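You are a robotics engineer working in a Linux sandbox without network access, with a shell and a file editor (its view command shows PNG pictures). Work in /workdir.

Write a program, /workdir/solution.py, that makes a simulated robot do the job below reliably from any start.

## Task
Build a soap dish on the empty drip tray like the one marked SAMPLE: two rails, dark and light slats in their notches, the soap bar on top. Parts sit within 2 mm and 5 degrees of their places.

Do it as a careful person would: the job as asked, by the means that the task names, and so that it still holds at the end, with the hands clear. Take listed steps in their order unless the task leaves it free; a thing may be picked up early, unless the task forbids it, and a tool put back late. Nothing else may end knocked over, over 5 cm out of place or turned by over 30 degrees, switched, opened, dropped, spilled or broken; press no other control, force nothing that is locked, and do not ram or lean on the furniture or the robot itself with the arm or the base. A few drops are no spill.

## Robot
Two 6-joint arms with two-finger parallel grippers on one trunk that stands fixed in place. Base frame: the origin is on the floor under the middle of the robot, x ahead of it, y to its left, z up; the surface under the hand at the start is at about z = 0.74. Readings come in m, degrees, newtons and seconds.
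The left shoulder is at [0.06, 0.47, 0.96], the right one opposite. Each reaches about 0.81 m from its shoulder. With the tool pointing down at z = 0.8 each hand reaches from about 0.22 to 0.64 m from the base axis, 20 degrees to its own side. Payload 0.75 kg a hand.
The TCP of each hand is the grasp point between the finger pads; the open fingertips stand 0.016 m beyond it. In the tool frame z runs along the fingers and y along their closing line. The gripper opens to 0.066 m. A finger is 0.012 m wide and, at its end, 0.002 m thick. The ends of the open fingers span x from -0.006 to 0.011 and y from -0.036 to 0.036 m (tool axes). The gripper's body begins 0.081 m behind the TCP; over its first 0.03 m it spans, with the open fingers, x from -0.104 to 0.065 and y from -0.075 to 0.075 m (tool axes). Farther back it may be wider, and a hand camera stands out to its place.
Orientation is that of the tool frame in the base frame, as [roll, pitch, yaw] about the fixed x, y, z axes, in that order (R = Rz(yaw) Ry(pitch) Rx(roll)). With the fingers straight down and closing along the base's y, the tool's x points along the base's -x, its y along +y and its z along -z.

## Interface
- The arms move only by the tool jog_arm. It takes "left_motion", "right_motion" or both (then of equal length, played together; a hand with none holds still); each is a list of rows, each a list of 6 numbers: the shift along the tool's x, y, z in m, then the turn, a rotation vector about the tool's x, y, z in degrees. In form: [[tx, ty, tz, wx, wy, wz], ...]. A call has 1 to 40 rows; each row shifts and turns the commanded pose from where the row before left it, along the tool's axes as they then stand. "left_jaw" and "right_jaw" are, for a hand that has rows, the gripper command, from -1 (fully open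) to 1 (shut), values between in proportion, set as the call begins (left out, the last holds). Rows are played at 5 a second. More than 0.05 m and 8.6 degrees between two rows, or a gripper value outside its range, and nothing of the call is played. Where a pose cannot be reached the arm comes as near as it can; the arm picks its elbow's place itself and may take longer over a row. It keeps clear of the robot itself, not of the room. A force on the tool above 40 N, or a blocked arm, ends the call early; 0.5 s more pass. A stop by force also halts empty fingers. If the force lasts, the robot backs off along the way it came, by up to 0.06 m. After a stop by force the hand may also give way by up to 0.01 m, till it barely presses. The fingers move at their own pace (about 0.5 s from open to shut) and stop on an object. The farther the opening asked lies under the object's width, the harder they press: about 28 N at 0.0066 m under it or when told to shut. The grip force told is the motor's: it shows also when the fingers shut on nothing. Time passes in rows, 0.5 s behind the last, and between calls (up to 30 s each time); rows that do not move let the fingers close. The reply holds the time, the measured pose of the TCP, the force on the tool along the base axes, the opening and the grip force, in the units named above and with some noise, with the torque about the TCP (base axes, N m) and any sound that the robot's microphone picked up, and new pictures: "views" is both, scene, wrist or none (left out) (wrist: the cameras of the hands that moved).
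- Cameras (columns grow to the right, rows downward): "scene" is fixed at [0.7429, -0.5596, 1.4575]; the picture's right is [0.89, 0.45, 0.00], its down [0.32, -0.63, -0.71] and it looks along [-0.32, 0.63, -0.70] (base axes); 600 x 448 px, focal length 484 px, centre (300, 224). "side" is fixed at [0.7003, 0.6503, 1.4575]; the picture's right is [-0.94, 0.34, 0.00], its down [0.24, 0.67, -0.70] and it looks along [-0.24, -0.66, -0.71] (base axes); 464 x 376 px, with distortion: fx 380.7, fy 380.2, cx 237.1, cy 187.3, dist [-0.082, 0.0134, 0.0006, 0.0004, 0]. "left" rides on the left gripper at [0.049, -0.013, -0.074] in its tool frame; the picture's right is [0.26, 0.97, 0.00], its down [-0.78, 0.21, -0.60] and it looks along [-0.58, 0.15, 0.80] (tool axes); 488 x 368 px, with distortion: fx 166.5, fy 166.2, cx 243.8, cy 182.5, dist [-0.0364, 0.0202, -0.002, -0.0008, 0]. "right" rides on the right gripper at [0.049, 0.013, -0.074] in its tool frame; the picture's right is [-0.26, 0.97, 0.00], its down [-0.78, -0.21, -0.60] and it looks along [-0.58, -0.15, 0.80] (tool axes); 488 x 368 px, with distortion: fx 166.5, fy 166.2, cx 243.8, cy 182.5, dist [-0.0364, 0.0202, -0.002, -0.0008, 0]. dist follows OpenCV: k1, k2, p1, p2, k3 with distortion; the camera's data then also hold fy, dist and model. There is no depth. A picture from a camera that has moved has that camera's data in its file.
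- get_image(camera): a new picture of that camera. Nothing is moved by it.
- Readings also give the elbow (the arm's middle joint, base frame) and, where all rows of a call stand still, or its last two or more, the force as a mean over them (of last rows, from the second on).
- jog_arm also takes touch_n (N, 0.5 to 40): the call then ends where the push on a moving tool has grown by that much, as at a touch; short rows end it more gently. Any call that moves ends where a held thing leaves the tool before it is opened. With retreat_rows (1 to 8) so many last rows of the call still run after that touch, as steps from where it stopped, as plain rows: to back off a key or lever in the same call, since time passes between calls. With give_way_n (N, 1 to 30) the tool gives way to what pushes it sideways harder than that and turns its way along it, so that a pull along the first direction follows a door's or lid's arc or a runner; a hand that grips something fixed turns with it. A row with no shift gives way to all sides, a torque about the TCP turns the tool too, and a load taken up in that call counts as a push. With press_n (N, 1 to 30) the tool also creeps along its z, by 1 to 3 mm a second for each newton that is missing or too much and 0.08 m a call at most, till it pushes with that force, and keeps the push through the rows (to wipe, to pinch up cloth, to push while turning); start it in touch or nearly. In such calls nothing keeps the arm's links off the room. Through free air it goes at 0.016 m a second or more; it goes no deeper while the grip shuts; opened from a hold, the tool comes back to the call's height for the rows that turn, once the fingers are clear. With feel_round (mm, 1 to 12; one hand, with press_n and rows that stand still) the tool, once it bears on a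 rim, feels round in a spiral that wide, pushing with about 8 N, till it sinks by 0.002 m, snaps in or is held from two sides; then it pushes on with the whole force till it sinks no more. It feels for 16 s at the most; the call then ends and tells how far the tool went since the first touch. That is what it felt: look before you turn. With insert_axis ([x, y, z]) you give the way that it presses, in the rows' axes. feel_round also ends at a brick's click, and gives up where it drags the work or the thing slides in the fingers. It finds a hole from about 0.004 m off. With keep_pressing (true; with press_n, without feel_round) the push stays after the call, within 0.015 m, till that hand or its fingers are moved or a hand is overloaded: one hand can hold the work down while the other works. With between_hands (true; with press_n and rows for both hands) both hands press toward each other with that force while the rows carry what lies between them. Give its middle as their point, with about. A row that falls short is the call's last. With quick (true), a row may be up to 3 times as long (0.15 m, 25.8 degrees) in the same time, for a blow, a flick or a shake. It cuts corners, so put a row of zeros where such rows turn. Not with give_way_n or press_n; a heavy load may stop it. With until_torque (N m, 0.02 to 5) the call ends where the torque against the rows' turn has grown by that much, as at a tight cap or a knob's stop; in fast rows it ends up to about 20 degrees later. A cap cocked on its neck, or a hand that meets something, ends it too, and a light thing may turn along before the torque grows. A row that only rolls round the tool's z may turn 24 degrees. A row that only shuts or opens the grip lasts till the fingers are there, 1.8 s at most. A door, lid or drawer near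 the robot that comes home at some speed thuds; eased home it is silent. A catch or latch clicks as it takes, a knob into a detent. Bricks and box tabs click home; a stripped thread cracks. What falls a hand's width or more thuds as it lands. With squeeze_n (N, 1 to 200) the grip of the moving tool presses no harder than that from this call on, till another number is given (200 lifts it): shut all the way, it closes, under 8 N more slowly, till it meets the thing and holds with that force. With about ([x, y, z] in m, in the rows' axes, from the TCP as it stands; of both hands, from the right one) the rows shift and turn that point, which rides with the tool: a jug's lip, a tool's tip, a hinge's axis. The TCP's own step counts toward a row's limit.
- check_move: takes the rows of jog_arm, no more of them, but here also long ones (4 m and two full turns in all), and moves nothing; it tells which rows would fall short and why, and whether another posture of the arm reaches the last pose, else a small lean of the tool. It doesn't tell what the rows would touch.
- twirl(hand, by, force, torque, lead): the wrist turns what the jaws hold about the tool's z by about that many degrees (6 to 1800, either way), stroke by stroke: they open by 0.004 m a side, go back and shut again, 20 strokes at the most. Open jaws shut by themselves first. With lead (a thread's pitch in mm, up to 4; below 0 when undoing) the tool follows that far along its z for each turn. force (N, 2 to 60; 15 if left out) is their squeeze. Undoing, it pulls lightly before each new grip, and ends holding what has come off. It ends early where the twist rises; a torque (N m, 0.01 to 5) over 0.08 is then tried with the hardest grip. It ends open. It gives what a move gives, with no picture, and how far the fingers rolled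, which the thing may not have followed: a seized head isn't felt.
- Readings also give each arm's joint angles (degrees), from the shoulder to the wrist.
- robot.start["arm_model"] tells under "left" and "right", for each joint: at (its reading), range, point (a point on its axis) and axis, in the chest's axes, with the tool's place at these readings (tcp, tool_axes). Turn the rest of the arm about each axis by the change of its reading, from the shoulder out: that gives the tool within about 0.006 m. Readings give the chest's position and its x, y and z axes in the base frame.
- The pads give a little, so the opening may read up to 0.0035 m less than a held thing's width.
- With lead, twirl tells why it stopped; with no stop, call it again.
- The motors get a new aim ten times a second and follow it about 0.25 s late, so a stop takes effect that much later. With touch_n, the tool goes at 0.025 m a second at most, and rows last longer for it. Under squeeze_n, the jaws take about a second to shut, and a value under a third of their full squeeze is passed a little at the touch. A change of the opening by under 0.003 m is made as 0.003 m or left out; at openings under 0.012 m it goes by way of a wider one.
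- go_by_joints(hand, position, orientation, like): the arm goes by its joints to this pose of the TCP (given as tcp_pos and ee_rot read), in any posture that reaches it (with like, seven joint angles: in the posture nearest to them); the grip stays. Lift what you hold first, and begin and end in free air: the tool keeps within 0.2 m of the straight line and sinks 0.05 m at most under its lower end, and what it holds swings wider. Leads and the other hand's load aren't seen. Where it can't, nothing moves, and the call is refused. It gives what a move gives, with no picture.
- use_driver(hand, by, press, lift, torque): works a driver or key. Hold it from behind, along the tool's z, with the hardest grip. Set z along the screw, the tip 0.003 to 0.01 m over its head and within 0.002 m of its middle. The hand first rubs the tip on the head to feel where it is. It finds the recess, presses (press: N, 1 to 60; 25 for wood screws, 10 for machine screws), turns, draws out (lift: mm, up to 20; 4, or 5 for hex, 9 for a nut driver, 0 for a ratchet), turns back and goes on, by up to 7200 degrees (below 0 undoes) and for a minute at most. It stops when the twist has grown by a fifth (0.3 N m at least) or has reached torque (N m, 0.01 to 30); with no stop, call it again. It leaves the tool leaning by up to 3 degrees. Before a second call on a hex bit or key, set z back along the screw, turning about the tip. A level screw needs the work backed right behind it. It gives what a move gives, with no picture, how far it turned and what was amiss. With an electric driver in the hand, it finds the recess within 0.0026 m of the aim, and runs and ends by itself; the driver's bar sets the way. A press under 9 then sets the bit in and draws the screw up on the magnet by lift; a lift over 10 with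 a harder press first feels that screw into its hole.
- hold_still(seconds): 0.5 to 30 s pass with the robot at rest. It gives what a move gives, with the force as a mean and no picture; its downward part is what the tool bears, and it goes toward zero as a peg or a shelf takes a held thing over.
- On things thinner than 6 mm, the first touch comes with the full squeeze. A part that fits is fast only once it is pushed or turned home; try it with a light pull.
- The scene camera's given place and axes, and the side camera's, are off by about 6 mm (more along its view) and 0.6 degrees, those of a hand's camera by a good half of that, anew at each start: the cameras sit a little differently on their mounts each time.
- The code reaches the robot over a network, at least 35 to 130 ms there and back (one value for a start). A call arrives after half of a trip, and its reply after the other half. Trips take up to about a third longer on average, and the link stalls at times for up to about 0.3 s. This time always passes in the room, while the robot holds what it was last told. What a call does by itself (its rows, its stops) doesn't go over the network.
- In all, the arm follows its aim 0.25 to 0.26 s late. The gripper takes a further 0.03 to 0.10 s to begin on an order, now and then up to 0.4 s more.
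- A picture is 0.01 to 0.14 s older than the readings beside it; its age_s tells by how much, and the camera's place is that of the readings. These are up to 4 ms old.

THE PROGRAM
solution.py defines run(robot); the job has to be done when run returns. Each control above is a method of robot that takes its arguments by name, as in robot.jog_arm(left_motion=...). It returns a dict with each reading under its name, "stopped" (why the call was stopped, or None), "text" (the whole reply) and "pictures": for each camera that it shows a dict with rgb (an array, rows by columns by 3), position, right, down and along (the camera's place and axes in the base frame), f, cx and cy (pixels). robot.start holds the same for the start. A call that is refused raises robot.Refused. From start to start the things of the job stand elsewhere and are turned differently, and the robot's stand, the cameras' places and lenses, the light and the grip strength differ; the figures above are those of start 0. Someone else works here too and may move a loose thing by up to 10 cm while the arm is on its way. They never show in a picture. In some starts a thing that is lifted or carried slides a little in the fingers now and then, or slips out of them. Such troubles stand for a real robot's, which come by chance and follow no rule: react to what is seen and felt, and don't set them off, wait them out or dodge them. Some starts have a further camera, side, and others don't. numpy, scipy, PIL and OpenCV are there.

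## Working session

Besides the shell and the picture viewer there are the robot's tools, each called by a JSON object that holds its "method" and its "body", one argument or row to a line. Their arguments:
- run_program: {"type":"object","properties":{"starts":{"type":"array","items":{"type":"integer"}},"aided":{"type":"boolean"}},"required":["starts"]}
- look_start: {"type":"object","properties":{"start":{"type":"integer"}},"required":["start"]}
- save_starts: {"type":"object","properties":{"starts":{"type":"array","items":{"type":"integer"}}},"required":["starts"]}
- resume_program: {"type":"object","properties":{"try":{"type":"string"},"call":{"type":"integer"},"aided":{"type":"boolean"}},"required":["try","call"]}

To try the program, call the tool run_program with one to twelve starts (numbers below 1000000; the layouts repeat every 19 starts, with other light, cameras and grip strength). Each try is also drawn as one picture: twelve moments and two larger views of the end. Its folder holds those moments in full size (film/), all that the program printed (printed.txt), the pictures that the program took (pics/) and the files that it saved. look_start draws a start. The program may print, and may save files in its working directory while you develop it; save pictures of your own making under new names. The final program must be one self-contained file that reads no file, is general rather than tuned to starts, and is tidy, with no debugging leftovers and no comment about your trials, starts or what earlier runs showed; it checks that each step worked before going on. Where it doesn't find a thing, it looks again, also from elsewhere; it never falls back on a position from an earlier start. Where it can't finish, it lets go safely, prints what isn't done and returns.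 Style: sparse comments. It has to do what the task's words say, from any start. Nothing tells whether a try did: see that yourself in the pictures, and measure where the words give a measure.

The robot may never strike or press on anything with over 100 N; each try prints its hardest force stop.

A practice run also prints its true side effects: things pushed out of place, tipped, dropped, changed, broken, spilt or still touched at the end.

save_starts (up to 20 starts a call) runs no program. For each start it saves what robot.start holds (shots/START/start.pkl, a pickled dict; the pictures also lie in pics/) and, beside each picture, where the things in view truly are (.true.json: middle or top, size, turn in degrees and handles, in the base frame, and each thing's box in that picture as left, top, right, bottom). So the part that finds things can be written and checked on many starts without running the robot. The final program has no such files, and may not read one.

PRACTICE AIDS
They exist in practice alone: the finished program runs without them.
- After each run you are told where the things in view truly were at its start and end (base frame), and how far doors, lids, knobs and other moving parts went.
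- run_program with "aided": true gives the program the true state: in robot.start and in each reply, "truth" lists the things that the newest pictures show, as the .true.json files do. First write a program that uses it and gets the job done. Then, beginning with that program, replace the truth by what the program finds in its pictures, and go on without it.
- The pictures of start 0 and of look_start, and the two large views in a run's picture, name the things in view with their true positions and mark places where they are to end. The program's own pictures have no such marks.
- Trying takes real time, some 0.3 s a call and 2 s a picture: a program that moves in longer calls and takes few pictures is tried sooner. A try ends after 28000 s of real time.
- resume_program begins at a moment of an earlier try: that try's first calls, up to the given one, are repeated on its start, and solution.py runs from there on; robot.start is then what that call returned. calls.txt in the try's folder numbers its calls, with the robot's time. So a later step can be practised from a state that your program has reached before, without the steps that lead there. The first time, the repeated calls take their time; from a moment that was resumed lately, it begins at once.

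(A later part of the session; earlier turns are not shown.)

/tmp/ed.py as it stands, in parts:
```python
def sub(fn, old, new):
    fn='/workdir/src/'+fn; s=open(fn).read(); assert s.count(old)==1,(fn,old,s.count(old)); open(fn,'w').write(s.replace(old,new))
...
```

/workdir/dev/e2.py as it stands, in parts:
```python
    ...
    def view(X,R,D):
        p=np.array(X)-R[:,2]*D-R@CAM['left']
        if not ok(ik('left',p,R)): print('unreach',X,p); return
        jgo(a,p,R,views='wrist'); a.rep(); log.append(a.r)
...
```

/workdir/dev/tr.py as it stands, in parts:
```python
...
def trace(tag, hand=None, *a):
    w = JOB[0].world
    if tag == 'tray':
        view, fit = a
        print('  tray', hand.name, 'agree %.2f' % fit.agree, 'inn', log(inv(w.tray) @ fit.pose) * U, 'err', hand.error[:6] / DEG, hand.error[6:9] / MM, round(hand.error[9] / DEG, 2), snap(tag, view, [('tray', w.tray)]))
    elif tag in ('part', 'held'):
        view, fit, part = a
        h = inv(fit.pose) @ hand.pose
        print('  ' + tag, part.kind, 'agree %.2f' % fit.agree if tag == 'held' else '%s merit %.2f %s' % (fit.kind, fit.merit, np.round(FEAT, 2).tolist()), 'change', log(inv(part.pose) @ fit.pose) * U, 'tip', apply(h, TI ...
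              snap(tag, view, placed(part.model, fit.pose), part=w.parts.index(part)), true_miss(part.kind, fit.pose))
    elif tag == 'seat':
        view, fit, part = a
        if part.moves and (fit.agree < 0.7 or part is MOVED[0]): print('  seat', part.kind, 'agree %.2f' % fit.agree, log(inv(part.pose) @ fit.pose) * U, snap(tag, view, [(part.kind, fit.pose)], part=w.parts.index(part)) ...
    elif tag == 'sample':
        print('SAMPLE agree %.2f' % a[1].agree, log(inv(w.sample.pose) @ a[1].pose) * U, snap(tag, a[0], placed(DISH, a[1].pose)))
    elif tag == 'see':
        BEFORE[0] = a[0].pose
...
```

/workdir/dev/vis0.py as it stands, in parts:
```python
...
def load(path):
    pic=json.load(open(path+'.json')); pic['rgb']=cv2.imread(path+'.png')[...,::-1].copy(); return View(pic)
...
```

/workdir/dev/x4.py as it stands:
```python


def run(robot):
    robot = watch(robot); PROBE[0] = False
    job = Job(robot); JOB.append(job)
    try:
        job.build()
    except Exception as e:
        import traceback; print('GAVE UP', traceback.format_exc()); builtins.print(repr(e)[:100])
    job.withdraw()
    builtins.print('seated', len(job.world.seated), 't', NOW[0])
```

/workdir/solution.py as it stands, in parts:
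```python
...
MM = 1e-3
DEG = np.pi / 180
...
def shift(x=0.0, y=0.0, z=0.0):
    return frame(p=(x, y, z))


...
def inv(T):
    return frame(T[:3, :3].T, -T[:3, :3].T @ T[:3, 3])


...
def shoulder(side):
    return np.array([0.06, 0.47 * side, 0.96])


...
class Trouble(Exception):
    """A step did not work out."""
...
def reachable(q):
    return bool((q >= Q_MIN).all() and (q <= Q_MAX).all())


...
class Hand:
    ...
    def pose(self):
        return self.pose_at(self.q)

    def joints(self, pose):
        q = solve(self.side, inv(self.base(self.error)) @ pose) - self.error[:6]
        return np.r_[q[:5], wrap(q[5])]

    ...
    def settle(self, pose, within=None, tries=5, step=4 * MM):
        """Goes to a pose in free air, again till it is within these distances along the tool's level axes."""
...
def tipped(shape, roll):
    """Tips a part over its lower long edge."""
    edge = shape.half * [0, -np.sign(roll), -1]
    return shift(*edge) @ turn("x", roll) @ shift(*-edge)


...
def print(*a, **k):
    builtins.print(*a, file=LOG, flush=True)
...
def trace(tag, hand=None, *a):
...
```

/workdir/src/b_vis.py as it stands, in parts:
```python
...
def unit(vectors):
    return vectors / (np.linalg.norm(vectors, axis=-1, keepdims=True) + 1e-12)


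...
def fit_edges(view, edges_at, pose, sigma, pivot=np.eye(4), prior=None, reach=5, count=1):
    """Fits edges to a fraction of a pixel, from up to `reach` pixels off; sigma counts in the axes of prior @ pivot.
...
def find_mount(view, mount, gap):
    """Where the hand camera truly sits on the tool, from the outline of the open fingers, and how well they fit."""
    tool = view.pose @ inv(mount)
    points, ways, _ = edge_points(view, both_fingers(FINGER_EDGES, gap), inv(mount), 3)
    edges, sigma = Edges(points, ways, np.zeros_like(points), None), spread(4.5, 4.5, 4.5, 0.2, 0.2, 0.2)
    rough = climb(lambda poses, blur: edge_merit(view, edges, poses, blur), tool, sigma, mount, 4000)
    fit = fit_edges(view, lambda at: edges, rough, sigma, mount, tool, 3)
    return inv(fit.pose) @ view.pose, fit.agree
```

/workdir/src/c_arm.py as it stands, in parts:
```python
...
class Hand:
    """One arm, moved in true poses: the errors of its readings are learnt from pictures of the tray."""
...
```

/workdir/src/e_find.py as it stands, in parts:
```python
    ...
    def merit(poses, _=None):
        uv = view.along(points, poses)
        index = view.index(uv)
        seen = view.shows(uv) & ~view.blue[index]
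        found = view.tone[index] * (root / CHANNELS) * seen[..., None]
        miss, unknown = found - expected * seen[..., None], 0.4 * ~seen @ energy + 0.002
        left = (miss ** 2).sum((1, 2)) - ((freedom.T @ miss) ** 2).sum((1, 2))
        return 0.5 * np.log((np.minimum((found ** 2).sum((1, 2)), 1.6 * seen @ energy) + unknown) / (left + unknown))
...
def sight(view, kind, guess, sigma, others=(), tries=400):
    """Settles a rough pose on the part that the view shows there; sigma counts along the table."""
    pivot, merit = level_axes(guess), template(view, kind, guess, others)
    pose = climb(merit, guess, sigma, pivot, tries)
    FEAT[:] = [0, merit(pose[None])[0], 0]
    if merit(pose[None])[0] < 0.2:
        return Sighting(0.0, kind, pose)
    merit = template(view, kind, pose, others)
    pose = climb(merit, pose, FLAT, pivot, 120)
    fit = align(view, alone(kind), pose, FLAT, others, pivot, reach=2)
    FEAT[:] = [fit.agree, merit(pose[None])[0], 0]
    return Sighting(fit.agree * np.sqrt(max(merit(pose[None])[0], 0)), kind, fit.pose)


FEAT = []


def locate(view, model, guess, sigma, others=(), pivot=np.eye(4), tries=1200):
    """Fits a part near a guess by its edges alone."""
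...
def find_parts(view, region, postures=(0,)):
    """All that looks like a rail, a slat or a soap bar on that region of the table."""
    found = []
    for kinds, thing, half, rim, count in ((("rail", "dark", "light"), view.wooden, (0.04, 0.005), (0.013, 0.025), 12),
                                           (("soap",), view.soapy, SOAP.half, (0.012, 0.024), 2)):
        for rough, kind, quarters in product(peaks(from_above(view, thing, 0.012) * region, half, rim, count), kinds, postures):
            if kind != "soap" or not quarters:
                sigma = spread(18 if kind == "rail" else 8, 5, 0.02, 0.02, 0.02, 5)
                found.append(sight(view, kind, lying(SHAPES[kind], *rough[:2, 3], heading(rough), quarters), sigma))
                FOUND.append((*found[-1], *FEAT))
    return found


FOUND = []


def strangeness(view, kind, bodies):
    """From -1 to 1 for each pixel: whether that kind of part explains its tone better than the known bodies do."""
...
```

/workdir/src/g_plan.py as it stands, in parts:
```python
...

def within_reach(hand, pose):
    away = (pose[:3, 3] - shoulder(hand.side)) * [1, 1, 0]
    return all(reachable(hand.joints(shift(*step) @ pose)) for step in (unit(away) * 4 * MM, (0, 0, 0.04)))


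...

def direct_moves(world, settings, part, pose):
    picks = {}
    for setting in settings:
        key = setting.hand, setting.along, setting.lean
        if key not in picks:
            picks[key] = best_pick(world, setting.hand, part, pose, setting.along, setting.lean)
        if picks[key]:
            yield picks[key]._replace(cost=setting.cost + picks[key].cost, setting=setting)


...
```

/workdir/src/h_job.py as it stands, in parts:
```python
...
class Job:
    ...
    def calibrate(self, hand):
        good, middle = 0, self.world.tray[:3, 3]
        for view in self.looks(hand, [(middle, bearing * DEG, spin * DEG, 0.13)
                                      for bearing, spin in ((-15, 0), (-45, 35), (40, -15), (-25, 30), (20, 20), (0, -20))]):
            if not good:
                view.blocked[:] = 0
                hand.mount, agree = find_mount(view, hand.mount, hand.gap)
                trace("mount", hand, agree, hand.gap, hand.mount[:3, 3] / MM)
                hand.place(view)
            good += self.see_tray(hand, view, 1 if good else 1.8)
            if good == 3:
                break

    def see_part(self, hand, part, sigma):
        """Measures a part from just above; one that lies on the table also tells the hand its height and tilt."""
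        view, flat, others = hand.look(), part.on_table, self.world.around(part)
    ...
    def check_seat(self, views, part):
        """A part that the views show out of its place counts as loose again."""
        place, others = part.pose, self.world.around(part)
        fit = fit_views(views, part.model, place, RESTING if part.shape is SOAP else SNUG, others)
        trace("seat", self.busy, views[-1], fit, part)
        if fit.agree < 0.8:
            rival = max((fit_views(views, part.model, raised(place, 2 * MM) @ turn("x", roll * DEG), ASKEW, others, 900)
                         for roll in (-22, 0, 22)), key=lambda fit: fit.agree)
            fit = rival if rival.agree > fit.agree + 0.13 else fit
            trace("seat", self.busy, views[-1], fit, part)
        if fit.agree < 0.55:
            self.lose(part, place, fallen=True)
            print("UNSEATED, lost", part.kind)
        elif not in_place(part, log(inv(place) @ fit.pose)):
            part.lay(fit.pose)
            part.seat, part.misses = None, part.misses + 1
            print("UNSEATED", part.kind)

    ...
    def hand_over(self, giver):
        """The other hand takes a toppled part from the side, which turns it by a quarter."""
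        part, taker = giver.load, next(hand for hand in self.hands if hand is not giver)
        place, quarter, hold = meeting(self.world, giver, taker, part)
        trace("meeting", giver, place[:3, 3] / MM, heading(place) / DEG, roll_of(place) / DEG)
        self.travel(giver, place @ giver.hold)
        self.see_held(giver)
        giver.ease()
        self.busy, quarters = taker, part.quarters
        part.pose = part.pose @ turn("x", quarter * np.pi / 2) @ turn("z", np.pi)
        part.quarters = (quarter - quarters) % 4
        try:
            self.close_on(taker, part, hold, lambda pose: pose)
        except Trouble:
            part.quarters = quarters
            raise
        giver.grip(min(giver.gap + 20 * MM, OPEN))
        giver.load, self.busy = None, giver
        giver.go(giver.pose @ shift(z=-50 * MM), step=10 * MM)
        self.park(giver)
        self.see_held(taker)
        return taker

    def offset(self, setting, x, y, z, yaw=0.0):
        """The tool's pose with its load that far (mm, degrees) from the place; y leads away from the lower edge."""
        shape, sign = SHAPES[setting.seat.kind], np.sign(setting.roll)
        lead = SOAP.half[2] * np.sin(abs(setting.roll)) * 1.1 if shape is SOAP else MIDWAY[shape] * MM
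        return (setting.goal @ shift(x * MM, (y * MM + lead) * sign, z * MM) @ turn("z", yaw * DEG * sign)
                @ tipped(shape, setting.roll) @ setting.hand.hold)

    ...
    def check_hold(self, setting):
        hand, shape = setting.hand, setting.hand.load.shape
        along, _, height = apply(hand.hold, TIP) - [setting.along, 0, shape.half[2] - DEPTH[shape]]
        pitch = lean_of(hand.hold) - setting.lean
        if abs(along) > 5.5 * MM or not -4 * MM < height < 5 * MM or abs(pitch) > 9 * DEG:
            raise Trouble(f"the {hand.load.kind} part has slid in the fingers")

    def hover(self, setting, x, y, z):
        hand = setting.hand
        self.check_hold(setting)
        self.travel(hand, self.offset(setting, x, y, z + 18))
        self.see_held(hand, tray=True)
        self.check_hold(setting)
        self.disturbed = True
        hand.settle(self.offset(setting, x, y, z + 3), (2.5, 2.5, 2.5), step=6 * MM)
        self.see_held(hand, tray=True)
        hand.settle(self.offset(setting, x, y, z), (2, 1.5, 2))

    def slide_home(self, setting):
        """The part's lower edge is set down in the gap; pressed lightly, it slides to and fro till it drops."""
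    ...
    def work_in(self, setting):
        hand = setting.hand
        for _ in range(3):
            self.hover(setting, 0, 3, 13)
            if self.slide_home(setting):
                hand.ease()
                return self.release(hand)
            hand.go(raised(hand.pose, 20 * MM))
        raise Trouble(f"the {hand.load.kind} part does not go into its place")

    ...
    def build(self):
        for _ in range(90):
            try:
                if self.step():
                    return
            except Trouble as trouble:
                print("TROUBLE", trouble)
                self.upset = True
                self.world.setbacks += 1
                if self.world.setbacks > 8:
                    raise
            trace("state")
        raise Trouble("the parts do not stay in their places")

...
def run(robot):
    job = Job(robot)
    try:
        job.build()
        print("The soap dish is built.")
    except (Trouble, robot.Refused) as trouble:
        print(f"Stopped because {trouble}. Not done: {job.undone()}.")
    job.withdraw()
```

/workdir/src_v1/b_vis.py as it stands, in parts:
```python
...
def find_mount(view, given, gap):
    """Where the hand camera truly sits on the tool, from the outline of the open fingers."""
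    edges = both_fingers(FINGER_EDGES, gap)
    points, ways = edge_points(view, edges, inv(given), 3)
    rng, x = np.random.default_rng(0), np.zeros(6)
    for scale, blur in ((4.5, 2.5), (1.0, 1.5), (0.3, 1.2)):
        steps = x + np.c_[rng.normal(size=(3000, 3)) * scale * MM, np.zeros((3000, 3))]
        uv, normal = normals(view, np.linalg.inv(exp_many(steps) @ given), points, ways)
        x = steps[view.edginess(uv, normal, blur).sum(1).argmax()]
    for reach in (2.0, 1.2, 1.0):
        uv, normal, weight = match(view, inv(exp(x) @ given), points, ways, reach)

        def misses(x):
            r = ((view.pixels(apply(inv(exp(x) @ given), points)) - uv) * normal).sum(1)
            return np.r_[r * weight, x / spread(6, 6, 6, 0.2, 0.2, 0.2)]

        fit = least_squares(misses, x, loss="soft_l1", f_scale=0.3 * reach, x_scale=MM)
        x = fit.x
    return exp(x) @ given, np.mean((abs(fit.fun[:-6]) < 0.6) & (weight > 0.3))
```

```bash
cd /workdir; cp -r src src_035; cat > /tmp/e1.py <<'E'
import sys; sys.path.insert(0,'/tmp')
from ed import *
sub('g_plan.py','''def within_reach(hand, pose):
    away = (pose[:3, 3] - shoulder(hand.side)) * [1, 1, 0]
    return all(reachable(hand.joints(shift(*step) @ pose)) for step in (unit(away) * 4 * MM, (0, 0, 0.04)))
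''','''def within_reach(hand, pose, spare=4 * MM):
    away = (pose[:3, 3] - shoulder(hand.side)) * [1, 1, 0]
    return all(reachable(hand.joints(shift(*step) @ pose)) for step in (unit(away) * spare, (0, 0, 0.04)))
''')
sub('g_plan.py','''def direct_moves(world''','''def as_held(setting):
    """The setting with a little more roll, if the way that the part sits in the fingers puts it out of reach."""
    hand = setting.hand
    for roll in setting.roll + np.sign(setting.roll) * np.arange(0, 4.1, 0.5) * DEG:
        if within_reach(hand, setting.goal @ tipped(hand.load.shape, roll) @ hand.hold, 2.5 * MM):
            return setting._replace(roll=roll)
    return setting


def direct_moves(world''')
sub('h_job.py','''        self.check_hold(setting)
        self.disturbed = True
''','''        self.check_hold(setting)
        trace("refit", hand, setting.roll / DEG, as_held(setting).roll / DEG)
        setting, self.disturbed = as_held(setting), True
''')
sub('h_job.py','''        hand.settle(self.offset(setting, x, y, z), (2, 1.5, 2))
''','''        hand.settle(self.offset(setting, x, y, z), (2, 1.5, 2))
        return setting
''')
sub('h_job.py','''            self.hover(setting, 0, 3, 13)
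            if self.slide_home(setting):''','''            if self.slide_home(self.hover(setting, 0, 3, 13)):''')
sub('h_job.py','''        hand = setting.hand
        self.hover(setting, 0, 0, 4)
''','''        hand, setting = setting.hand, self.hover(setting, 0, 0, 4)
''')
sub('h_job.py','''                hand.mount, agree = find_mount(view, hand.mount, hand.gap)
                trace("mount", hand, agree, hand.gap, hand.mount[:3, 3] / MM)
''','''                hand.mount = find_mount(view, hand.mount, hand.gap)
                trace("mount", hand, hand.gap, hand.mount[:3, 3] / MM)
''')
sub('h_job.py','''            if good == 3:
                break
''','''            if good == 3:
                break
        if not good:
            raise Trouble(f"the {hand.name} hand's camera does not find the tray")
''')
sub('b_vis.py','''from the outline of the open fingers, and how well they fit."""''','''from the outline of the open fingers."""''')
sub('b_vis.py','''    fit = fit_edges(view, lambda at: edges, rough, sigma, mount, tool, 3)
    return inv(fit.pose) @ view.pose, fit.agree''','''    return inv(fit_edges(view, lambda at: edges, rough, sigma, mount, tool, 3).pose) @ view.pose''')
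sub('e_find.py','''    FEAT[:] = [0, merit(pose[None])[0], 0]
''','')
sub('e_find.py','''    FEAT[:] = [fit.agree, merit(pose[None])[0], 0]
''','')
sub('e_find.py','''FEAT = []


''','')
sub('e_find.py','''                FOUND.append((*found[-1], *FEAT))
''','')
sub('e_find.py','''FOUND = []


''','')
sub('h_job.py','''            print("UNSEATED, lost", part.kind)''','''            trace("UNSEATED, lost", None, part.kind)''')
sub('h_job.py','''            print("UNSEATED", part.kind)''','''            trace("UNSEATED", None, part.kind)''')
sub('h_job.py','''            except Trouble as trouble:
                print("TROUBLE", trouble)
''','''            except Trouble:
                trace("TROUBLE", None, sys.exc_info()[1])
''')
sub('h_job.py','''    except (Trouble, robot.Refused) as trouble:''','''    except Exception as trouble:''')
E
python3 /tmp/e1.py
cat > dev/final.sh <<'E'
#!/bin/bash
cd /workdir; cat src/[a-z]_*.py | grep -v '^ *trace(' > solution.py
python3 - <<'P'
import ast,re,collections
s=open('solution.py').read(); t=ast.parse(s)
words=collections.Counter(re.findall(r'[A-Za-z_]\w*',s))
names=[n.name for n in ast.walk(t) if isinstance(n,(ast.FunctionDef,ast.ClassDef))]
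names+=[n.id for a in t.body if isinstance(a,ast.Assign) for n in ast.walk(a) if isinstance(n,ast.Name) and isinstance(n.ctx,ast.Store)]
names+=[x.asname or x.name for a in t.body if isinstance(a,(ast.Import,ast.ImportFrom)) for x in a.names]
print('unused globals',[n for n in set(names) if words[n]<2])
for f in ast.walk(t):
    if isinstance(f,ast.FunctionDef):
        st={n.id for n in ast.walk(f) if isinstance(n,ast.Name) and isinstance(n.ctx,ast.Store)}|{a.arg for a in f.args.args}
        ld={n.id for n in ast.walk(f) if isinstance(n,ast.Name) and isinstance(n.ctx,ast.Load)}
        u=st-ld-{'_','self'}
        if u: print('unused locals',f.name,u)
at=collections.Counter(n.attr for n in ast.walk(t) if isinstance(n,ast.Attribute) and isinstance(n.ctx,ast.Load))
print('unused attributes',{n.attr for n in ast.walk(t) if isinstance(n,ast.Attribute) and isinstance(n.ctx,ast.Store)}-set(at))
print(len(s.split('\n')),'lines; longest',max(map(len,s.split('\n'))), 'trace' in s, 'truth"' in s)
P
E
chmod +x dev/final.sh; dev/final.sh; python3 -c "import solution"
```

```text
unused globals ['run']
unused attributes {'force'}
1882 lines; longest 143 False False
```

```bash
cd /workdir; grep -n "force" src/*.py | cut -c1-160; grep -n "as_held" src/*.py | cut -c1-160; wc -l solution.py; grep -c "trace(" solution.py
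```

```text
src/c_arm.py:68:        self.force = np.array(reading.get("mean force", reading["ft_force"]))
src/g_plan.py:69:def as_held(setting):
src/h_job.py:339:        trace("refit", hand, setting.roll / DEG, as_held(setting).roll / DEG)
src/h_job.py:340:        setting, self.disturbed = as_held(setting), True
1881 solution.py
0
```

```bash
cd /workdir; cat > /tmp/e2.py <<'E'
import sys; sys.path.insert(0,'/tmp')
from ed import *
sub('c_arm.py','''        self.force = np.array(reading.get("mean force", reading["ft_force"]))
''','')
E
python3 /tmp/e2.py
cat >> dev/tr.py <<'E'
_take = Hand.take
def _take2(self, reply):
    _take(self, reply); self.force = np.array(reply.get(self.name + '_mean force', reply[self.name + '_ft_force']))
Hand.take = _take2
E
sed -i "s/np.round(FEAT, 2).tolist()/''/" dev/tr.py; dev/build.sh dev/tr.py dev/x4.py; cat dev/dg.sh
```

```text
#!/bin/bash
# digest: dg.sh run [pattern]
for r in /workdir/runs/$1_start*; do echo "== ${r##*/}"; grep -a "${2:-^MOVE\|^DROP\|^STRAY\|^short\|STOP\|TROUBLE\|GAVE\|SOUND\|UNSEAT\|^stopped\|Error\|Trouble}" $r/log.txt | sed 's/change .*tip/tip/' | cut -c1-${3:-140}; done
```

{"method": "run_program", "body": {
  "starts": [711,123,33,60,28,47],
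  "aided": true
}}

```text
start 711: the program ran to its end; ended at 972 s after 379 calls; force stops 0; side effects: none; picture: runs/036_start711/film.png
truly, at the start (base frame, m): notched rail middle [0.368, -0.207, 0.75], turned -114.0 degrees; notched rail middle [0.497, -0.228, 0.75], turned 176.0 degrees; dark slat middle [0.388, -0.07, 0.749], turned -180.0 degrees; light slat middle [0.541, 0.248, 0.749], turned -135.0 degrees; dark slat middle [0.447, 0.004, 0.749], turned 127.0 degrees; light slat middle [0.334, 0.134, 0.749], turned -2.0 degrees; dark slat middle [0.466, 0.153, 0.749], turned 102.0 degrees; spearmint soap bar middle [0.576, 0.131, 0.752], turned -155.0 degrees; rosemary scent bottle middle [0.448, -0.355, 0.788], turned -87.0 degrees; spearmint scent bottle middle [0.538, -0.335, 0.788], turned -86.0 degrees; eucalyptus scent bottle middle [0.633, -0.365, 0.788], turned -96.0 degrees; drip tray middle [0.588, -0.02, 0.748], turned -90.0 degrees
truly, at the end (base frame, m): notched rail middle [0.615, -0.021, 0.758], turned 90.0 degrees; notched rail middle [0.561, -0.021, 0.758], turned -90.0 degrees; dark slat middle [0.589, -0.021, 0.767], turned 0.0 degrees; light slat middle [0.589, 0.005, 0.767], turned 180.0 degrees; dark slat middle [0.588, -0.073, 0.767], turned 0.0 degrees; light slat middle [0.589, -0.047, 0.767], turned 180.0 degrees; dark slat middle [0.588, 0.031, 0.767], turned 180.0 degrees; spearmint soap bar middle [0.589, -0.021, 0.788], turned 90.0 degrees; rosemary scent bottle middle [0.448, -0.355, 0.788], turned -87.0 degrees; spearmint scent bottle middle [0.538, -0.335, 0.788], turned -86.0 degrees; eucalyptus scent bottle middle [0.633, -0.365, 0.788], turned -96.0 degrees
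seated 8 t 972.4

start 123: the program ran to its end; ended at 1104 s after 467 calls; force stops 0; side effects: none; picture: runs/036_start123/film.png
truly, at the start (base frame, m): notched rail middle [0.383, -0.133, 0.75], turned 18.0 degrees; notched rail middle [0.514, 0.003, 0.75], turned 93.0 degrees; dark slat middle [0.376, 0.3, 0.749], turned 141.0 degrees; light slat middle [0.512, 0.156, 0.749], turned -122.0 degrees; dark slat middle [0.377, 0.203, 0.749], turned -93.0 degrees; light slat middle [0.497, 0.264, 0.749], turned 37.0 degrees; dark slat middle [0.347, -0.006, 0.749], turned -2.0 degrees; spearmint soap bar middle [0.684, 0.32, 0.752], turned -104.0 degrees; rosemary scent bottle middle [0.498, -0.255, 0.788], turned -87.0 degrees; spearmint scent bottle middle [0.588, -0.235, 0.788], turned -86.0 degrees; drip tray middle [0.638, 0.08, 0.748], turned -90.0 degrees; eucalyptus scent bottle middle [0.683, -0.265, 0.788], turned -96.0 degrees
truly, at the end (base frame, m): notched rail middle [0.665, 0.08, 0.758], turned -91.0 degrees; notched rail middle [0.611, 0.081, 0.758], turned 90.0 degrees; dark slat middle [0.638, 0.132, 0.767], turned -1.0 degrees; light slat middle [0.638, 0.054, 0.767], turned 179.0 degrees; dark slat middle [0.639, 0.08, 0.767], turned 179.0 degrees; light slat middle [0.639, 0.106, 0.767], turned -1.0 degrees; dark slat middle [0.637, 0.028, 0.767], turned -1.0 degrees; spearmint soap bar middle [0.639, 0.08, 0.788], turned 89.0 degrees; rosemary scent bottle middle [0.498, -0.255, 0.788], turned -87.0 degrees; spearmint scent bottle middle [0.588, -0.235, 0.788], turned -86.0 degrees
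seated 8 t 1103.5

start 33: the program ran to its end; ended at 948 s after 359 calls; force stops 0; side effects: none; picture: runs/036_start33/film.png
truly, at the start (base frame, m): notched rail middle [0.307, -0.133, 0.75], turned 157.0 degrees; notched rail middle [0.619, -0.195, 0.75], turned -138.0 degrees; dark slat middle [0.464, 0.061, 0.749], turned 97.0 degrees; light slat middle [0.293, 0.056, 0.749], turned -84.0 degrees; dark slat middle [0.399, 0.196, 0.749], turned 96.0 degrees; light slat middle [0.504, 0.104, 0.749], turned 79.0 degrees; dark slat middle [0.474, -0.083, 0.749], turned 120.0 degrees; spearmint soap bar middle [0.628, 0.152, 0.752], turned 11.0 degrees; rosemary scent bottle middle [0.448, -0.355, 0.788], turned -87.0 degrees; spearmint scent bottle middle [0.538, -0.335, 0.788], turned -86.0 degrees; drip tray middle [0.588, -0.02, 0.748], turned -90.0 degrees; eucalyptus scent bottle middle [0.633, -0.365, 0.788], turned -96.0 degrees
truly, at the end (base frame, m): notched rail middle [0.562, -0.019, 0.758], turned 90.0 degrees; notched rail middle [0.616, -0.02, 0.758], turned 90.0 degrees; dark slat middle [0.589, 0.032, 0.767], turned 180.0 degrees; light slat middle [0.589, -0.045, 0.767], turned -180.0 degrees; dark slat middle [0.589, -0.071, 0.767], turned 0.0 degrees; light slat middle [0.589, 0.006, 0.767], turned -180.0 degrees; dark slat middle [0.589, -0.019, 0.767], turned 0.0 degrees; spearmint soap bar middle [0.589, -0.019, 0.788], turned 91.0 degrees; rosemary scent bottle middle [0.448, -0.355, 0.788], turned -87.0 degrees; spearmint scent bottle middle [0.538, -0.335, 0.788], turned -86.0 degrees; eucalyptus scent bottle middle [0.633, -0.365, 0.788], turned -96.0 degrees
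seated 8 t 948.0

start 60: the program ran to its end; ended at 732 s after 284 calls; force stops 0; side effects: none; picture: runs/036_start60/film.png
truly, at the start (base frame, m): notched rail middle [0.456, -0.133, 0.75], turned -57.0 degrees; notched rail middle [0.369, -0.101, 0.75], turned -96.0 degrees; dark slat middle [0.329, 0.183, 0.749], turned 93.0 degrees; light slat middle [0.694, 0.217, 0.749], turned -126.0 degrees; dark slat middle [0.431, 0.083, 0.749], turned -110.0 degrees; light slat middle [0.579, -0.199, 0.749], turned -52.0 degrees; dark slat middle [0.304, 0.009, 0.749], turned -39.0 degrees; spearmint soap bar middle [0.555, 0.252, 0.752], turned 152.0 degrees; rosemary scent bottle middle [0.448, -0.305, 0.788], turned -87.0 degrees; spearmint scent bottle middle [0.538, -0.285, 0.788], turned -86.0 degrees
truly, at the end (base frame, m): notched rail middle [0.616, 0.031, 0.758], turned -90.0 degrees; notched rail middle [0.562, 0.031, 0.758], turned -90.0 degrees; dark slat middle [0.59, 0.031, 0.767], turned 0.0 degrees; light slat middle [0.59, 0.057, 0.767], turned 180.0 degrees; dark slat middle [0.59, 0.083, 0.767], turned 0.0 degrees; light slat middle [0.59, 0.006, 0.767], turned 0.0 degrees; dark slat middle [0.59, -0.021, 0.767], turned 180.0 degrees; spearmint soap bar middle [0.59, 0.031, 0.788], turned 90.0 degrees; rosemary scent bottle middle [0.448, -0.305, 0.788], turned -87.0 degrees; spearmint scent bottle middle [0.538, -0.285, 0.788], turned -86.0 degrees; eucalyptus scent bottle middle [0.633, -0.315, 0.788], turned -96.0 degrees
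seated 8 t 732.1

start 28: the program ran to its end; ended at 1023 s after 389 calls; force stops 0; side effects: none; picture: runs/036_start28/film.png
truly, at the start (base frame, m): notched rail middle [0.383, -0.133, 0.75], turned 18.0 degrees; notched rail middle [0.514, 0.003, 0.75], turned 93.0 degrees; dark slat middle [0.376, 0.299, 0.749], turned 141.0 degrees; light slat middle [0.512, 0.156, 0.749], turned -122.0 degrees; dark slat middle [0.377, 0.203, 0.749], turned -93.0 degrees; light slat middle [0.497, 0.264, 0.749], turned 37.0 degrees; dark slat middle [0.347, -0.007, 0.749], turned -2.0 degrees; spearmint soap bar middle [0.685, 0.319, 0.752], turned -104.0 degrees; rosemary scent bottle middle [0.498, -0.255, 0.788], turned -87.0 degrees; spearmint scent bottle middle [0.588, -0.235, 0.788], turned -86.0 degrees; drip tray middle [0.638, 0.08, 0.748], turned -90.0 degrees; eucalyptus scent bottle middle [0.683, -0.265, 0.788], turned -96.0 degrees
truly, at the end (base frame, m): notched rail middle [0.665, 0.08, 0.758], turned -91.0 degrees; notched rail middle [0.611, 0.081, 0.758], turned 89.0 degrees; dark slat middle [0.638, 0.132, 0.767], turned -2.0 degrees; light slat middle [0.638, 0.054, 0.767], turned 178.0 degrees; dark slat middle [0.638, 0.08, 0.767], turned 178.0 degrees; light slat middle [0.638, 0.106, 0.767], turned -2.0 degrees; dark slat middle [0.638, 0.028, 0.767], turned -2.0 degrees; spearmint soap bar middle [0.639, 0.082, 0.788], turned 90.0 degrees; rosemary scent bottle middle [0.498, -0.255, 0.788], turned -87.0 degrees; spearmint scent bottle middle [0.588, -0.235, 0.788], turned -86.0 degrees; eucalyptus scent bottle middle [0.683, -0.265, 0.788], turned -96.0 degrees
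seated 8 t 1023.2

start 47: the program ran to its end; ended at 1317 s after 548 calls; force stops 0; side effects: none; picture: runs/036_start47/film.png
truly, at the start (base frame, m): notched rail middle [0.383, -0.133, 0.75], turned 18.0 degrees; notched rail middle [0.514, 0.003, 0.75], turned 93.0 degrees; dark slat middle [0.376, 0.3, 0.749], turned 141.0 degrees; light slat middle [0.512, 0.156, 0.749], turned -122.0 degrees; dark slat middle [0.377, 0.203, 0.749], turned -93.0 degrees; light slat middle [0.497, 0.264, 0.749], turned 37.0 degrees; dark slat middle [0.347, -0.006, 0.749], turned -2.0 degrees; spearmint soap bar middle [0.684, 0.32, 0.752], turned -104.0 degrees; rosemary scent bottle middle [0.498, -0.255, 0.788], turned -87.0 degrees; spearmint scent bottle middle [0.588, -0.235, 0.788], turned -86.0 degrees; drip tray middle [0.638, 0.08, 0.748], turned -90.0 degrees
truly, at the end (base frame, m): notched rail middle [0.666, 0.08, 0.758], turned -90.0 degrees; notched rail middle [0.612, 0.081, 0.758], turned 89.0 degrees; dark slat middle [0.639, 0.081, 0.767], turned -1.0 degrees; light slat middle [0.639, 0.055, 0.767], turned 179.0 degrees; dark slat middle [0.64, 0.133, 0.767], turned 179.0 degrees; light slat middle [0.639, 0.107, 0.767], turned -1.0 degrees; dark slat middle [0.639, 0.029, 0.767], turned -1.0 degrees; spearmint soap bar middle [0.638, 0.082, 0.788], turned 90.0 degrees; rosemary scent bottle middle [0.498, -0.255, 0.788], turned -87.0 degrees; spearmint scent bottle middle [0.588, -0.235, 0.788], turned -86.0 degrees
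seated 8 t 1316.5
```

```bash
cd /workdir; for s in 28 47 123; do echo "== $s"; grep -a -A40 "MOVE.*soap.*SEAT" runs/036_start$s/log.txt | grep -a "MOVE\|step\|seat\|loosened\|UNSEAT\|held\|refit\|TROUB" | sed 's/change .*tip/tip/' | cut -c1-150; done; grep -a -h refit runs/036*/log.txt | awk '{d=$4-$3; if(d<0)d=-d; h[sprintf("%.1f",d)]++} END{for(k in h) print k,h[k]}'
```

```text
== 28
MOVE 347 t908 soap [-98 180] l c1.8 a0 l38 p0 SEAT [0 0] r13.6
  held soap agree 0.95 tip [-0.3  0.  38.2] lean 37.9 v117 TRUE [-97. 182.   4.] 119.0 tilt 0 d [ 1.5  0.3 -0.4] -0.5
  held soap agree 0.86 tip [-0.7  0.  10.9] lean 37.8 v118 TRUE [-97. 182.   4.] 119.0 tilt 0 d [ 1.6 -0.1 -0. ] -0.4
  held soap agree 0.89 tip [ 0.6  0.4 -1.7] lean 38.4 v119 TRUE [-97. 182.  33.] 119.0 tilt 0 d [2.  0.3 0.8] -1.0
  held soap agree 0.83 tip [ 0.4  0.  -1.5] lean 37.4 v121 TRUE [-2.  3. 66.] 89.0 tilt 14 d [ 0.5 -1.7  0.2] -0.6
refit left 13.6 13.6
  held soap agree 0.88 tip [ 0.7  0.4 -1.7] lean 37.7 v123 TRUE [-2.  1. 52.] 90.0 tilt 14 d [ 0.1 -0.6 -0.4] -1.1
  held soap agree 0.86 tip [ 0.5  0.4 -1.9] lean 38.4 v125 TRUE [-1.  1. 49.] 90.0 tilt 13 d [ 0.4 -1.3 -0. ] -1.0
  step [ 0.2 -0.   3. ] F [-2.1  0.7 -5.1] 
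  held soap agree 0.87 tip [ 0.6  0.3 -2.1] lean 38.4 v127 TRUE [-1.  1. 48.] 90.0 tilt 13 d [ 0.4 -0.8 -0.4] -0.9
  step [-0.4 -0.1  1.5] F [-11.1   5.8   1.3] 
  loosened 57.0 [14.1  2.1 55.1] F [-6.2  2.7  0.3]
  seat soap agree 0.82 [-0.8  0.9  0.   0.  -0.  -0. ] v130 TRUE [ 1.  2. 40.] 90.0 tilt 0 d [-0.1 -1.2  0. ] -1.0
  seat dark agree 0.53 [ 0.2 -0.1  0.4 -0.1  0.1 -0.2]  TRUE [ 0. 52. 19.] -2.0 tilt 0 d [ 1.1 -0.1  0.4] 0.8
  seat dark agree 0.53 [ 0.2 -0.1  0.4 -0.1  0.1 -0.2]  TRUE [ 0. 52. 19.] -2.0 tilt 0 d [ 1.1 -0.1  0.4] 0.8
UNSEATED, lost None dark
== 47
MOVE 486 t1194 soap [-111  168] l c2.5 a0 l38 p0 SEAT [0 0] r15.1
  held soap agree 0.97 tip [ 0.6 -1.1 39. ] lean 38.2 v152 TRUE [-109.  171.    4.] 118.0 tilt 0 d [-0.4 -1.7 -0.5] 1.1
  held soap agree 0.90 tip [-0.6  0.  13.6] lean 38.1 v153 TRUE [-109.  171.    4.] 118.0 tilt 0 d [-0.4 -2.   0.3] 1.2
  held soap agree 0.80 tip [-0.6  0.  -2. ] lean 38.5 v154 TRUE [-106.  172.   34.] 119.0 tilt 0 d [-0.3 -2.8  0.1] 0.8
  held soap agree 0.88 tip [-0.8 -0.2 -1.9] lean 38.2 v156 TRUE [ 2.  0. 70.] 89.0 tilt 15 d [ 0.3 -0.6  0.1] 0.1
refit left 15.099999999999998 15.099999999999998
  held soap agree 0.91 tip [-0.6 -0.2 -2. ] lean 38.0 v158 TRUE [ 0.  1. 51.] 90.0 tilt 15 d [ 0.5 -0.6  0.2] -0.1
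  held soap agree 0.91 tip [-0.5 -0.1 -2.3] lean 38.6 v160 TRUE [-1.  1. 49.] 90.0 tilt 15 d [ 0.9 -0.8  0.1] -0.0
  step [-0.2  0.4  2.5] F [-2.   0.5 -4.6] 
  loosened 56.8 [14.5  2.  57.5] F [ 6.8 -3.4 -1.4]
  seat soap agree 0.80 [ 0.3  2.  -0.  -0.   0.   0.1] v163 TRUE [ 1.  0. 40.] 90.0 tilt 0 d [ 1.  -0.3 -0. ] 0.1
  seat soap agree 0.80 [ 0.3  2.  -0.  -0.   0.   0.1] v164 TRUE [ 1.  0. 40.] 90.0 tilt 0 d [ 1.  -0.3 -0. ] 0.1
UNSEATED None soap
MOVE 512 t1242 soap [2 0] l c7.6 a-12 l38 p-15 SEAT [0 0] r12.1
  held soap agree 0.97 tip [-11.1   2.   46.2] lean 38.5 v166 TRUE [ 1.  0. 40.] 90.0 tilt 0 d [ 0.3 -0.1 -0.3] 0.1
  held soap agree 0.93 tip [-11.9   0.6  16.6] lean 38.7 v168 TRUE [ 1.  0. 40.] 90.0 tilt 0 d [ 0.2 -0.2 -0.5] -0.0
  held soap agree 0.72 tip [-11.3   0.2   3.5] lean 38.0 v169 TRUE [ 0.  1. 67.] 90.0 tilt 0 d [ 0.8 -1.  -1.7] -0.5
  held soap agree 0.60 tip [-11.6  -0.3   2.4] lean 36.8 v171 TRUE [-2.  1. 63.] 90.0 tilt 3 d [ 0.7 -1.1 -0.3] 0.2
refit left 12.1 12.1
  held soap agree 0.75 tip [-11.5  -0.4   2.1] lean 37.4 v173 TRUE [ 0.  1. 54.] 90.0 tilt 4 d [ 0.5 -1.1  0.1] -0.2
  held soap agree 0.72 tip [-11.3  -0.7   1.8] lean 38.2 v175 TRUE [-1.  1. 46.] 90.0 tilt 3 d [ 0.8 -0.5  0.3] -0.1
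  step [-0.5 -0.1  1.1] F [ 4.  -2.1  1.3] 
  held soap agree 0.78 tip [-11.2  -0.5   1.7] lean 38.3 v177 TRUE [-1.  1. 47.] 90.0 tilt 3 d [ 0.6 -0.9  0.4] -0.2
  step [-0.  -0.1  2.2] F [-0.8  0.  -5.2] 
  loosened 60.1 [25.1  3.3 59.9] F [ 3.3 -1.9 -5. ]
  seat soap agree 0.82 [-0.3 -0.7 -0.  -0.   0.  -0.2] v180 TRUE [-1.  1. 40.] 90.0 tilt 0 d [ 0.3 -0.7 -0. ] -0.2
  seat dark agree 0.67 [ 0.   0.1  0.1 -0.   0.3 -0.3]  TRUE [ 1. 52. 19.] 179.0 tilt 0 d [-1.   0.1  0.1] 0.7
  seat dark agree 0.67 [ 0.   0.1  0.1 -0.   0.3 -0.3]  TRUE [ 1. 52. 19.] 179.0 tilt 0 d [-1.   0.1  0.1] 0.7
== 123
MOVE 313 t786 soap [-114  172] l c1.8 a0 l38 p0 SEAT [0 0] r13.6
  held soap agree 0.97 tip [-1.1  0.3 37.6] lean 38.4 v103 TRUE [-110.  174.    4.] 119.0 tilt 0 d [-3.2 -2.  -0.7] 0.4
  held soap agree 0.91 tip [ 0.3 -2.1 10.6] lean 38.1 v104 TRUE [-110.  174.    4.] 119.0 tilt 0 d [-2.8 -2.3  0. ] 0.7
  held soap agree 0.91 tip [-0.1  0.2 -1.8] lean 38.2 v105 TRUE [-108.  174.   34.] 119.0 tilt 0 d [-2.7 -2.7  0.2] 0.5
  held soap agree 0.86 tip [-0.4 -0.5 -2.3] lean 38.2 v107 TRUE [-1.  0. 70.] 89.0 tilt 14 d [ 0.3 -0.5  1.3] 0.3
refit left 13.6 13.6
  held soap agree 0.89 tip [ 0.  -0.  -1.9] lean 37.6 v109 TRUE [ 0.  0. 54.] 90.0 tilt 13 d [ 0.1 -0.6 -0.3] -0.2
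  held soap agree 0.84 tip [ 0.1  0.2 -1.9] lean 37.8 v111 TRUE [ 0.  1. 47.] 90.0 tilt 13 d [-0.3 -0.3 -0.5] 0.1
  step [-0.6  0.1  0.5] F [-11.2   4.6   1.1] 
  held soap agree 0.91 tip [ 0.1  0.2 -1.9] lean 37.7 v113 TRUE [ 0.  0. 49.] 90.0 tilt 13 d [-0.2 -0.1 -0.1] -0.2
  step [0.3 0.3 2.9] F [-3.4  1.4 -5. ] 
  loosened 56.4 [13.8  1.6 58.3] F [ 5.5 -2.7 -4.8]
  seat soap agree 0.79 [ 0.4  2.1 -0.  -0.   0.   1.8] v116 TRUE [ 2.  0. 40.] 92.0 tilt 0 d [ 0.1 -0.4 -0. ] -0.2
  seat soap agree 0.79 [ 0.4  2.1 -0.  -0.   0.   1.8] v117 TRUE [ 2.  0. 40.] 92.0 tilt 0 d [ 0.1 -0.4 -0. ] -0.2
UNSEATED None soap
MOVE 346 t843 soap [2 0] l c7.2 a-12 l38 p-15 SEAT [0 0] r12.1
  held soap agree 0.98 tip [-13.5   3.9  42.8] lean 38.5 v119 TRUE [ 2.  0. 40.] 92.0 tilt 0 d [-0.2 -0.1 -0.4] 0.1
  held soap agree 0.90 tip [-12.7  -1.3   6.6] lean 42.2 v121 TRUE [ 3. -2. 40.] 93.0 tilt 0 d [0.8 1.1 4.9] -1.2
  held soap agree 0.69 tip [-12.9   0.6   8.5] lean 36.2 v122 TRUE [ 3. -1. 65.] 91.0 tilt 1 d [ 0.2  0.3 -2. ] -0.2
TROUBLE None the soap part has slid in the fingers
  held soap agree 0.74 tip [-13.3   0.3   7.6] lean 36.3 v123 TRUE [-148.   13.   27.] 120.0 tilt 14 d [ 0.  -0.9 -1.2] -0.7
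MOVE 374 t906 soap [-148   10] l c1.8 a0 l38 p0 SEAT [0 0] r13.6
  held soap agree 0.91 tip [-1.7  2.3 38.8] lean 38.1 v126 TRUE [-148.   12.    4.] 118.0 tilt 0 d [-0.5 -2.  -0.7] 0.8
  held soap agree 0.87 tip [ 0.   1.3 12.4] lean 37.9 v127 TRUE [-148.   12.    4.] 118.0 tilt 0 d [-0.2 -2.5  0.1] 0.9
  held soap agree 0.90 tip [ 0.2  0.2 -1.4] lean 37.8 v128 TRUE [-147.   12.   34.] 118.0 tilt 0 d [ 0.3 -2.5 -0.2] 0.3
  held soap agree 0.86 tip [ 0.3  0.3 -1.6] lean 37.9 v130 TRUE [ 3.  1. 68.] 89.0 tilt 14 d [-0.1 -0.2  0.2] 0.3
refit left 13.6 13.6
  held soap agree 0.82 tip [ 0.3 -0.  -2.3] lean 39.2 v132 TRUE [ 0.  0. 53.] 90.0 tilt 13 d [-0.1 -0.3  0.6] 0.6
  held soap agree 0.83 tip [ 0.4  0.3 -1.6] lean 37.5 v134 TRUE [ 0.  0. 46.] 90.0 tilt 14 d [-0.3  0.6  0.1] -0.6
  step [-0.4  0.3  0.1] F [-10.2   5.8   3.9] 
  held soap agree 0.83 tip [ 0.5  0.3 -1.5] lean 37.3 v136 TRUE [ 0.  0. 47.] 90.0 tilt 13 d [-0.3  0.4 -0.1] -0.0
  step [-0.1  0.4  1. ] F [15.8 -8.2 -6. ] 
  loosened 56.4 [12.9  1.7 57.6] F [17.3 -8.6 -4.9]
  seat soap agree 0.79 [-0.3  1.8 -0.   0.   0.   0.3] v139 TRUE [ 2.  0. 40.] 90.0 tilt 0 d [-0.2  0.3 -0. ] 0.3
  seat soap agree 0.79 [-0.3  1.8 -0.   0.   0.   0.3] v140 TRUE [ 2.  0. 40.] 90.0 tilt 0 d [-0.2  0.3 -0. ] 0.3
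UNSEATED None soap
MOVE 407 t972 soap [2 0] l c22.8 a-14 l33 p-15 STAGE
  held soap agree 0.96 tip [-13.3   0.4  45.4] lean 33.1 v142 TRUE [ 2.  0. 40.] 90.0 tilt 0 d [-0.5  0.6 -0.4] 0.2
  held soap agree 0.86 tip [-14.    0.5  14.3] lean 33.7 v144 TRUE [ 2.  0. 40.] 90.0 tilt 0 d [-0.9  0.5 -0.6] 0.1
  held soap agree 0.64 tip [-13.7   0.2   2. ] lean 34.0 v145 TRUE [ 2. -1. 69.] 90.0 tilt 0 d [-0.  1. -2.] -0.5
  held soap agree 0.66 tip [-14.1  -0.1   1.2] lean 34.2 v146 TRUE [-151.   12.   26.] 119.0 tilt 15 d [ 0.6 -0.7 -0.8] -0.2
MOVE 431 t1028 soap [-146    9] l c1.8 a0 l38 p0 SEAT [0 0] r13.6
  held soap agree 0.93 tip [ 0.1  2.  43. ] lean 38.3 v149 TRUE [-147.   10.    4.] 119.0 tilt 0 d [ 0.  -0.8 -0.4] 0.4
  held soap agree 0.88 tip [ 0.2  0.2 14.8] lean 38.3 v150 TRUE [-147.   10.    4.] 119.0 tilt 0 d [ 0.1 -1.1 -0.1] 0.5
  held soap agree 0.88 tip [-1.1  0.2 -2. ] lean 37.6 v151 TRUE [-147.    8.   34.] 119.0 tilt 0 d [ 0.2 -0.6  0.2] 0.3
  held soap agree 0.89 tip [-1.1  0.2 -2.2] lean 37.8 v153 TRUE [ 0.  1. 68.] 90.0 tilt 14 d [ 0.2 -0.1  0.3] -0.4
refit left 13.6 13.6
  held soap agree 0.92 tip [-1.   0.4 -2.2] lean 37.3 v155 TRUE [-1.  1. 52.] 90.0 tilt 13 d [-0.2  0.3 -0.1] -0.3
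  held soap agree 0.87 tip [-1.   0.3 -2.1] lean 37.5 v157 TRUE [-1. -1. 47.] 90.0 tilt 13 d [ 0.1  0.6 -0.3] -0.0
  step [ 0.5 -0.4  0.8] F [12.  -6.5 -5.4] 
  held soap agree 0.87 tip [-1.   0.2 -2.2] lean 37.5 v159 TRUE [ 0. -1. 47.] 90.0 tilt 13 d [-0.4  0.8 -0.2] -0.3
  step [0.3 0.2 0.8] F [13.  -6.2 -5.5] 
  loosened 56.4 [13.7  2.3 57.4] F [ 0.7 -0.2 -4.5]
  seat soap agree 0.79 [ 0.2  1.3 -0.   0.   0.  -0.3] v162 TRUE [ 1. -1. 40.] 89.0 tilt 0 d [ 0.3  0.8 -0. ] 0.7
  seat soap agree 0.79 [ 0.2  1.3 -0.   0.   0.  -0.3] v163 TRUE [ 1. -1. 40.] 89.0 tilt 0 d [ 0.3  0.8 -0. ] 0.7
0.5 2
0.0 62
```

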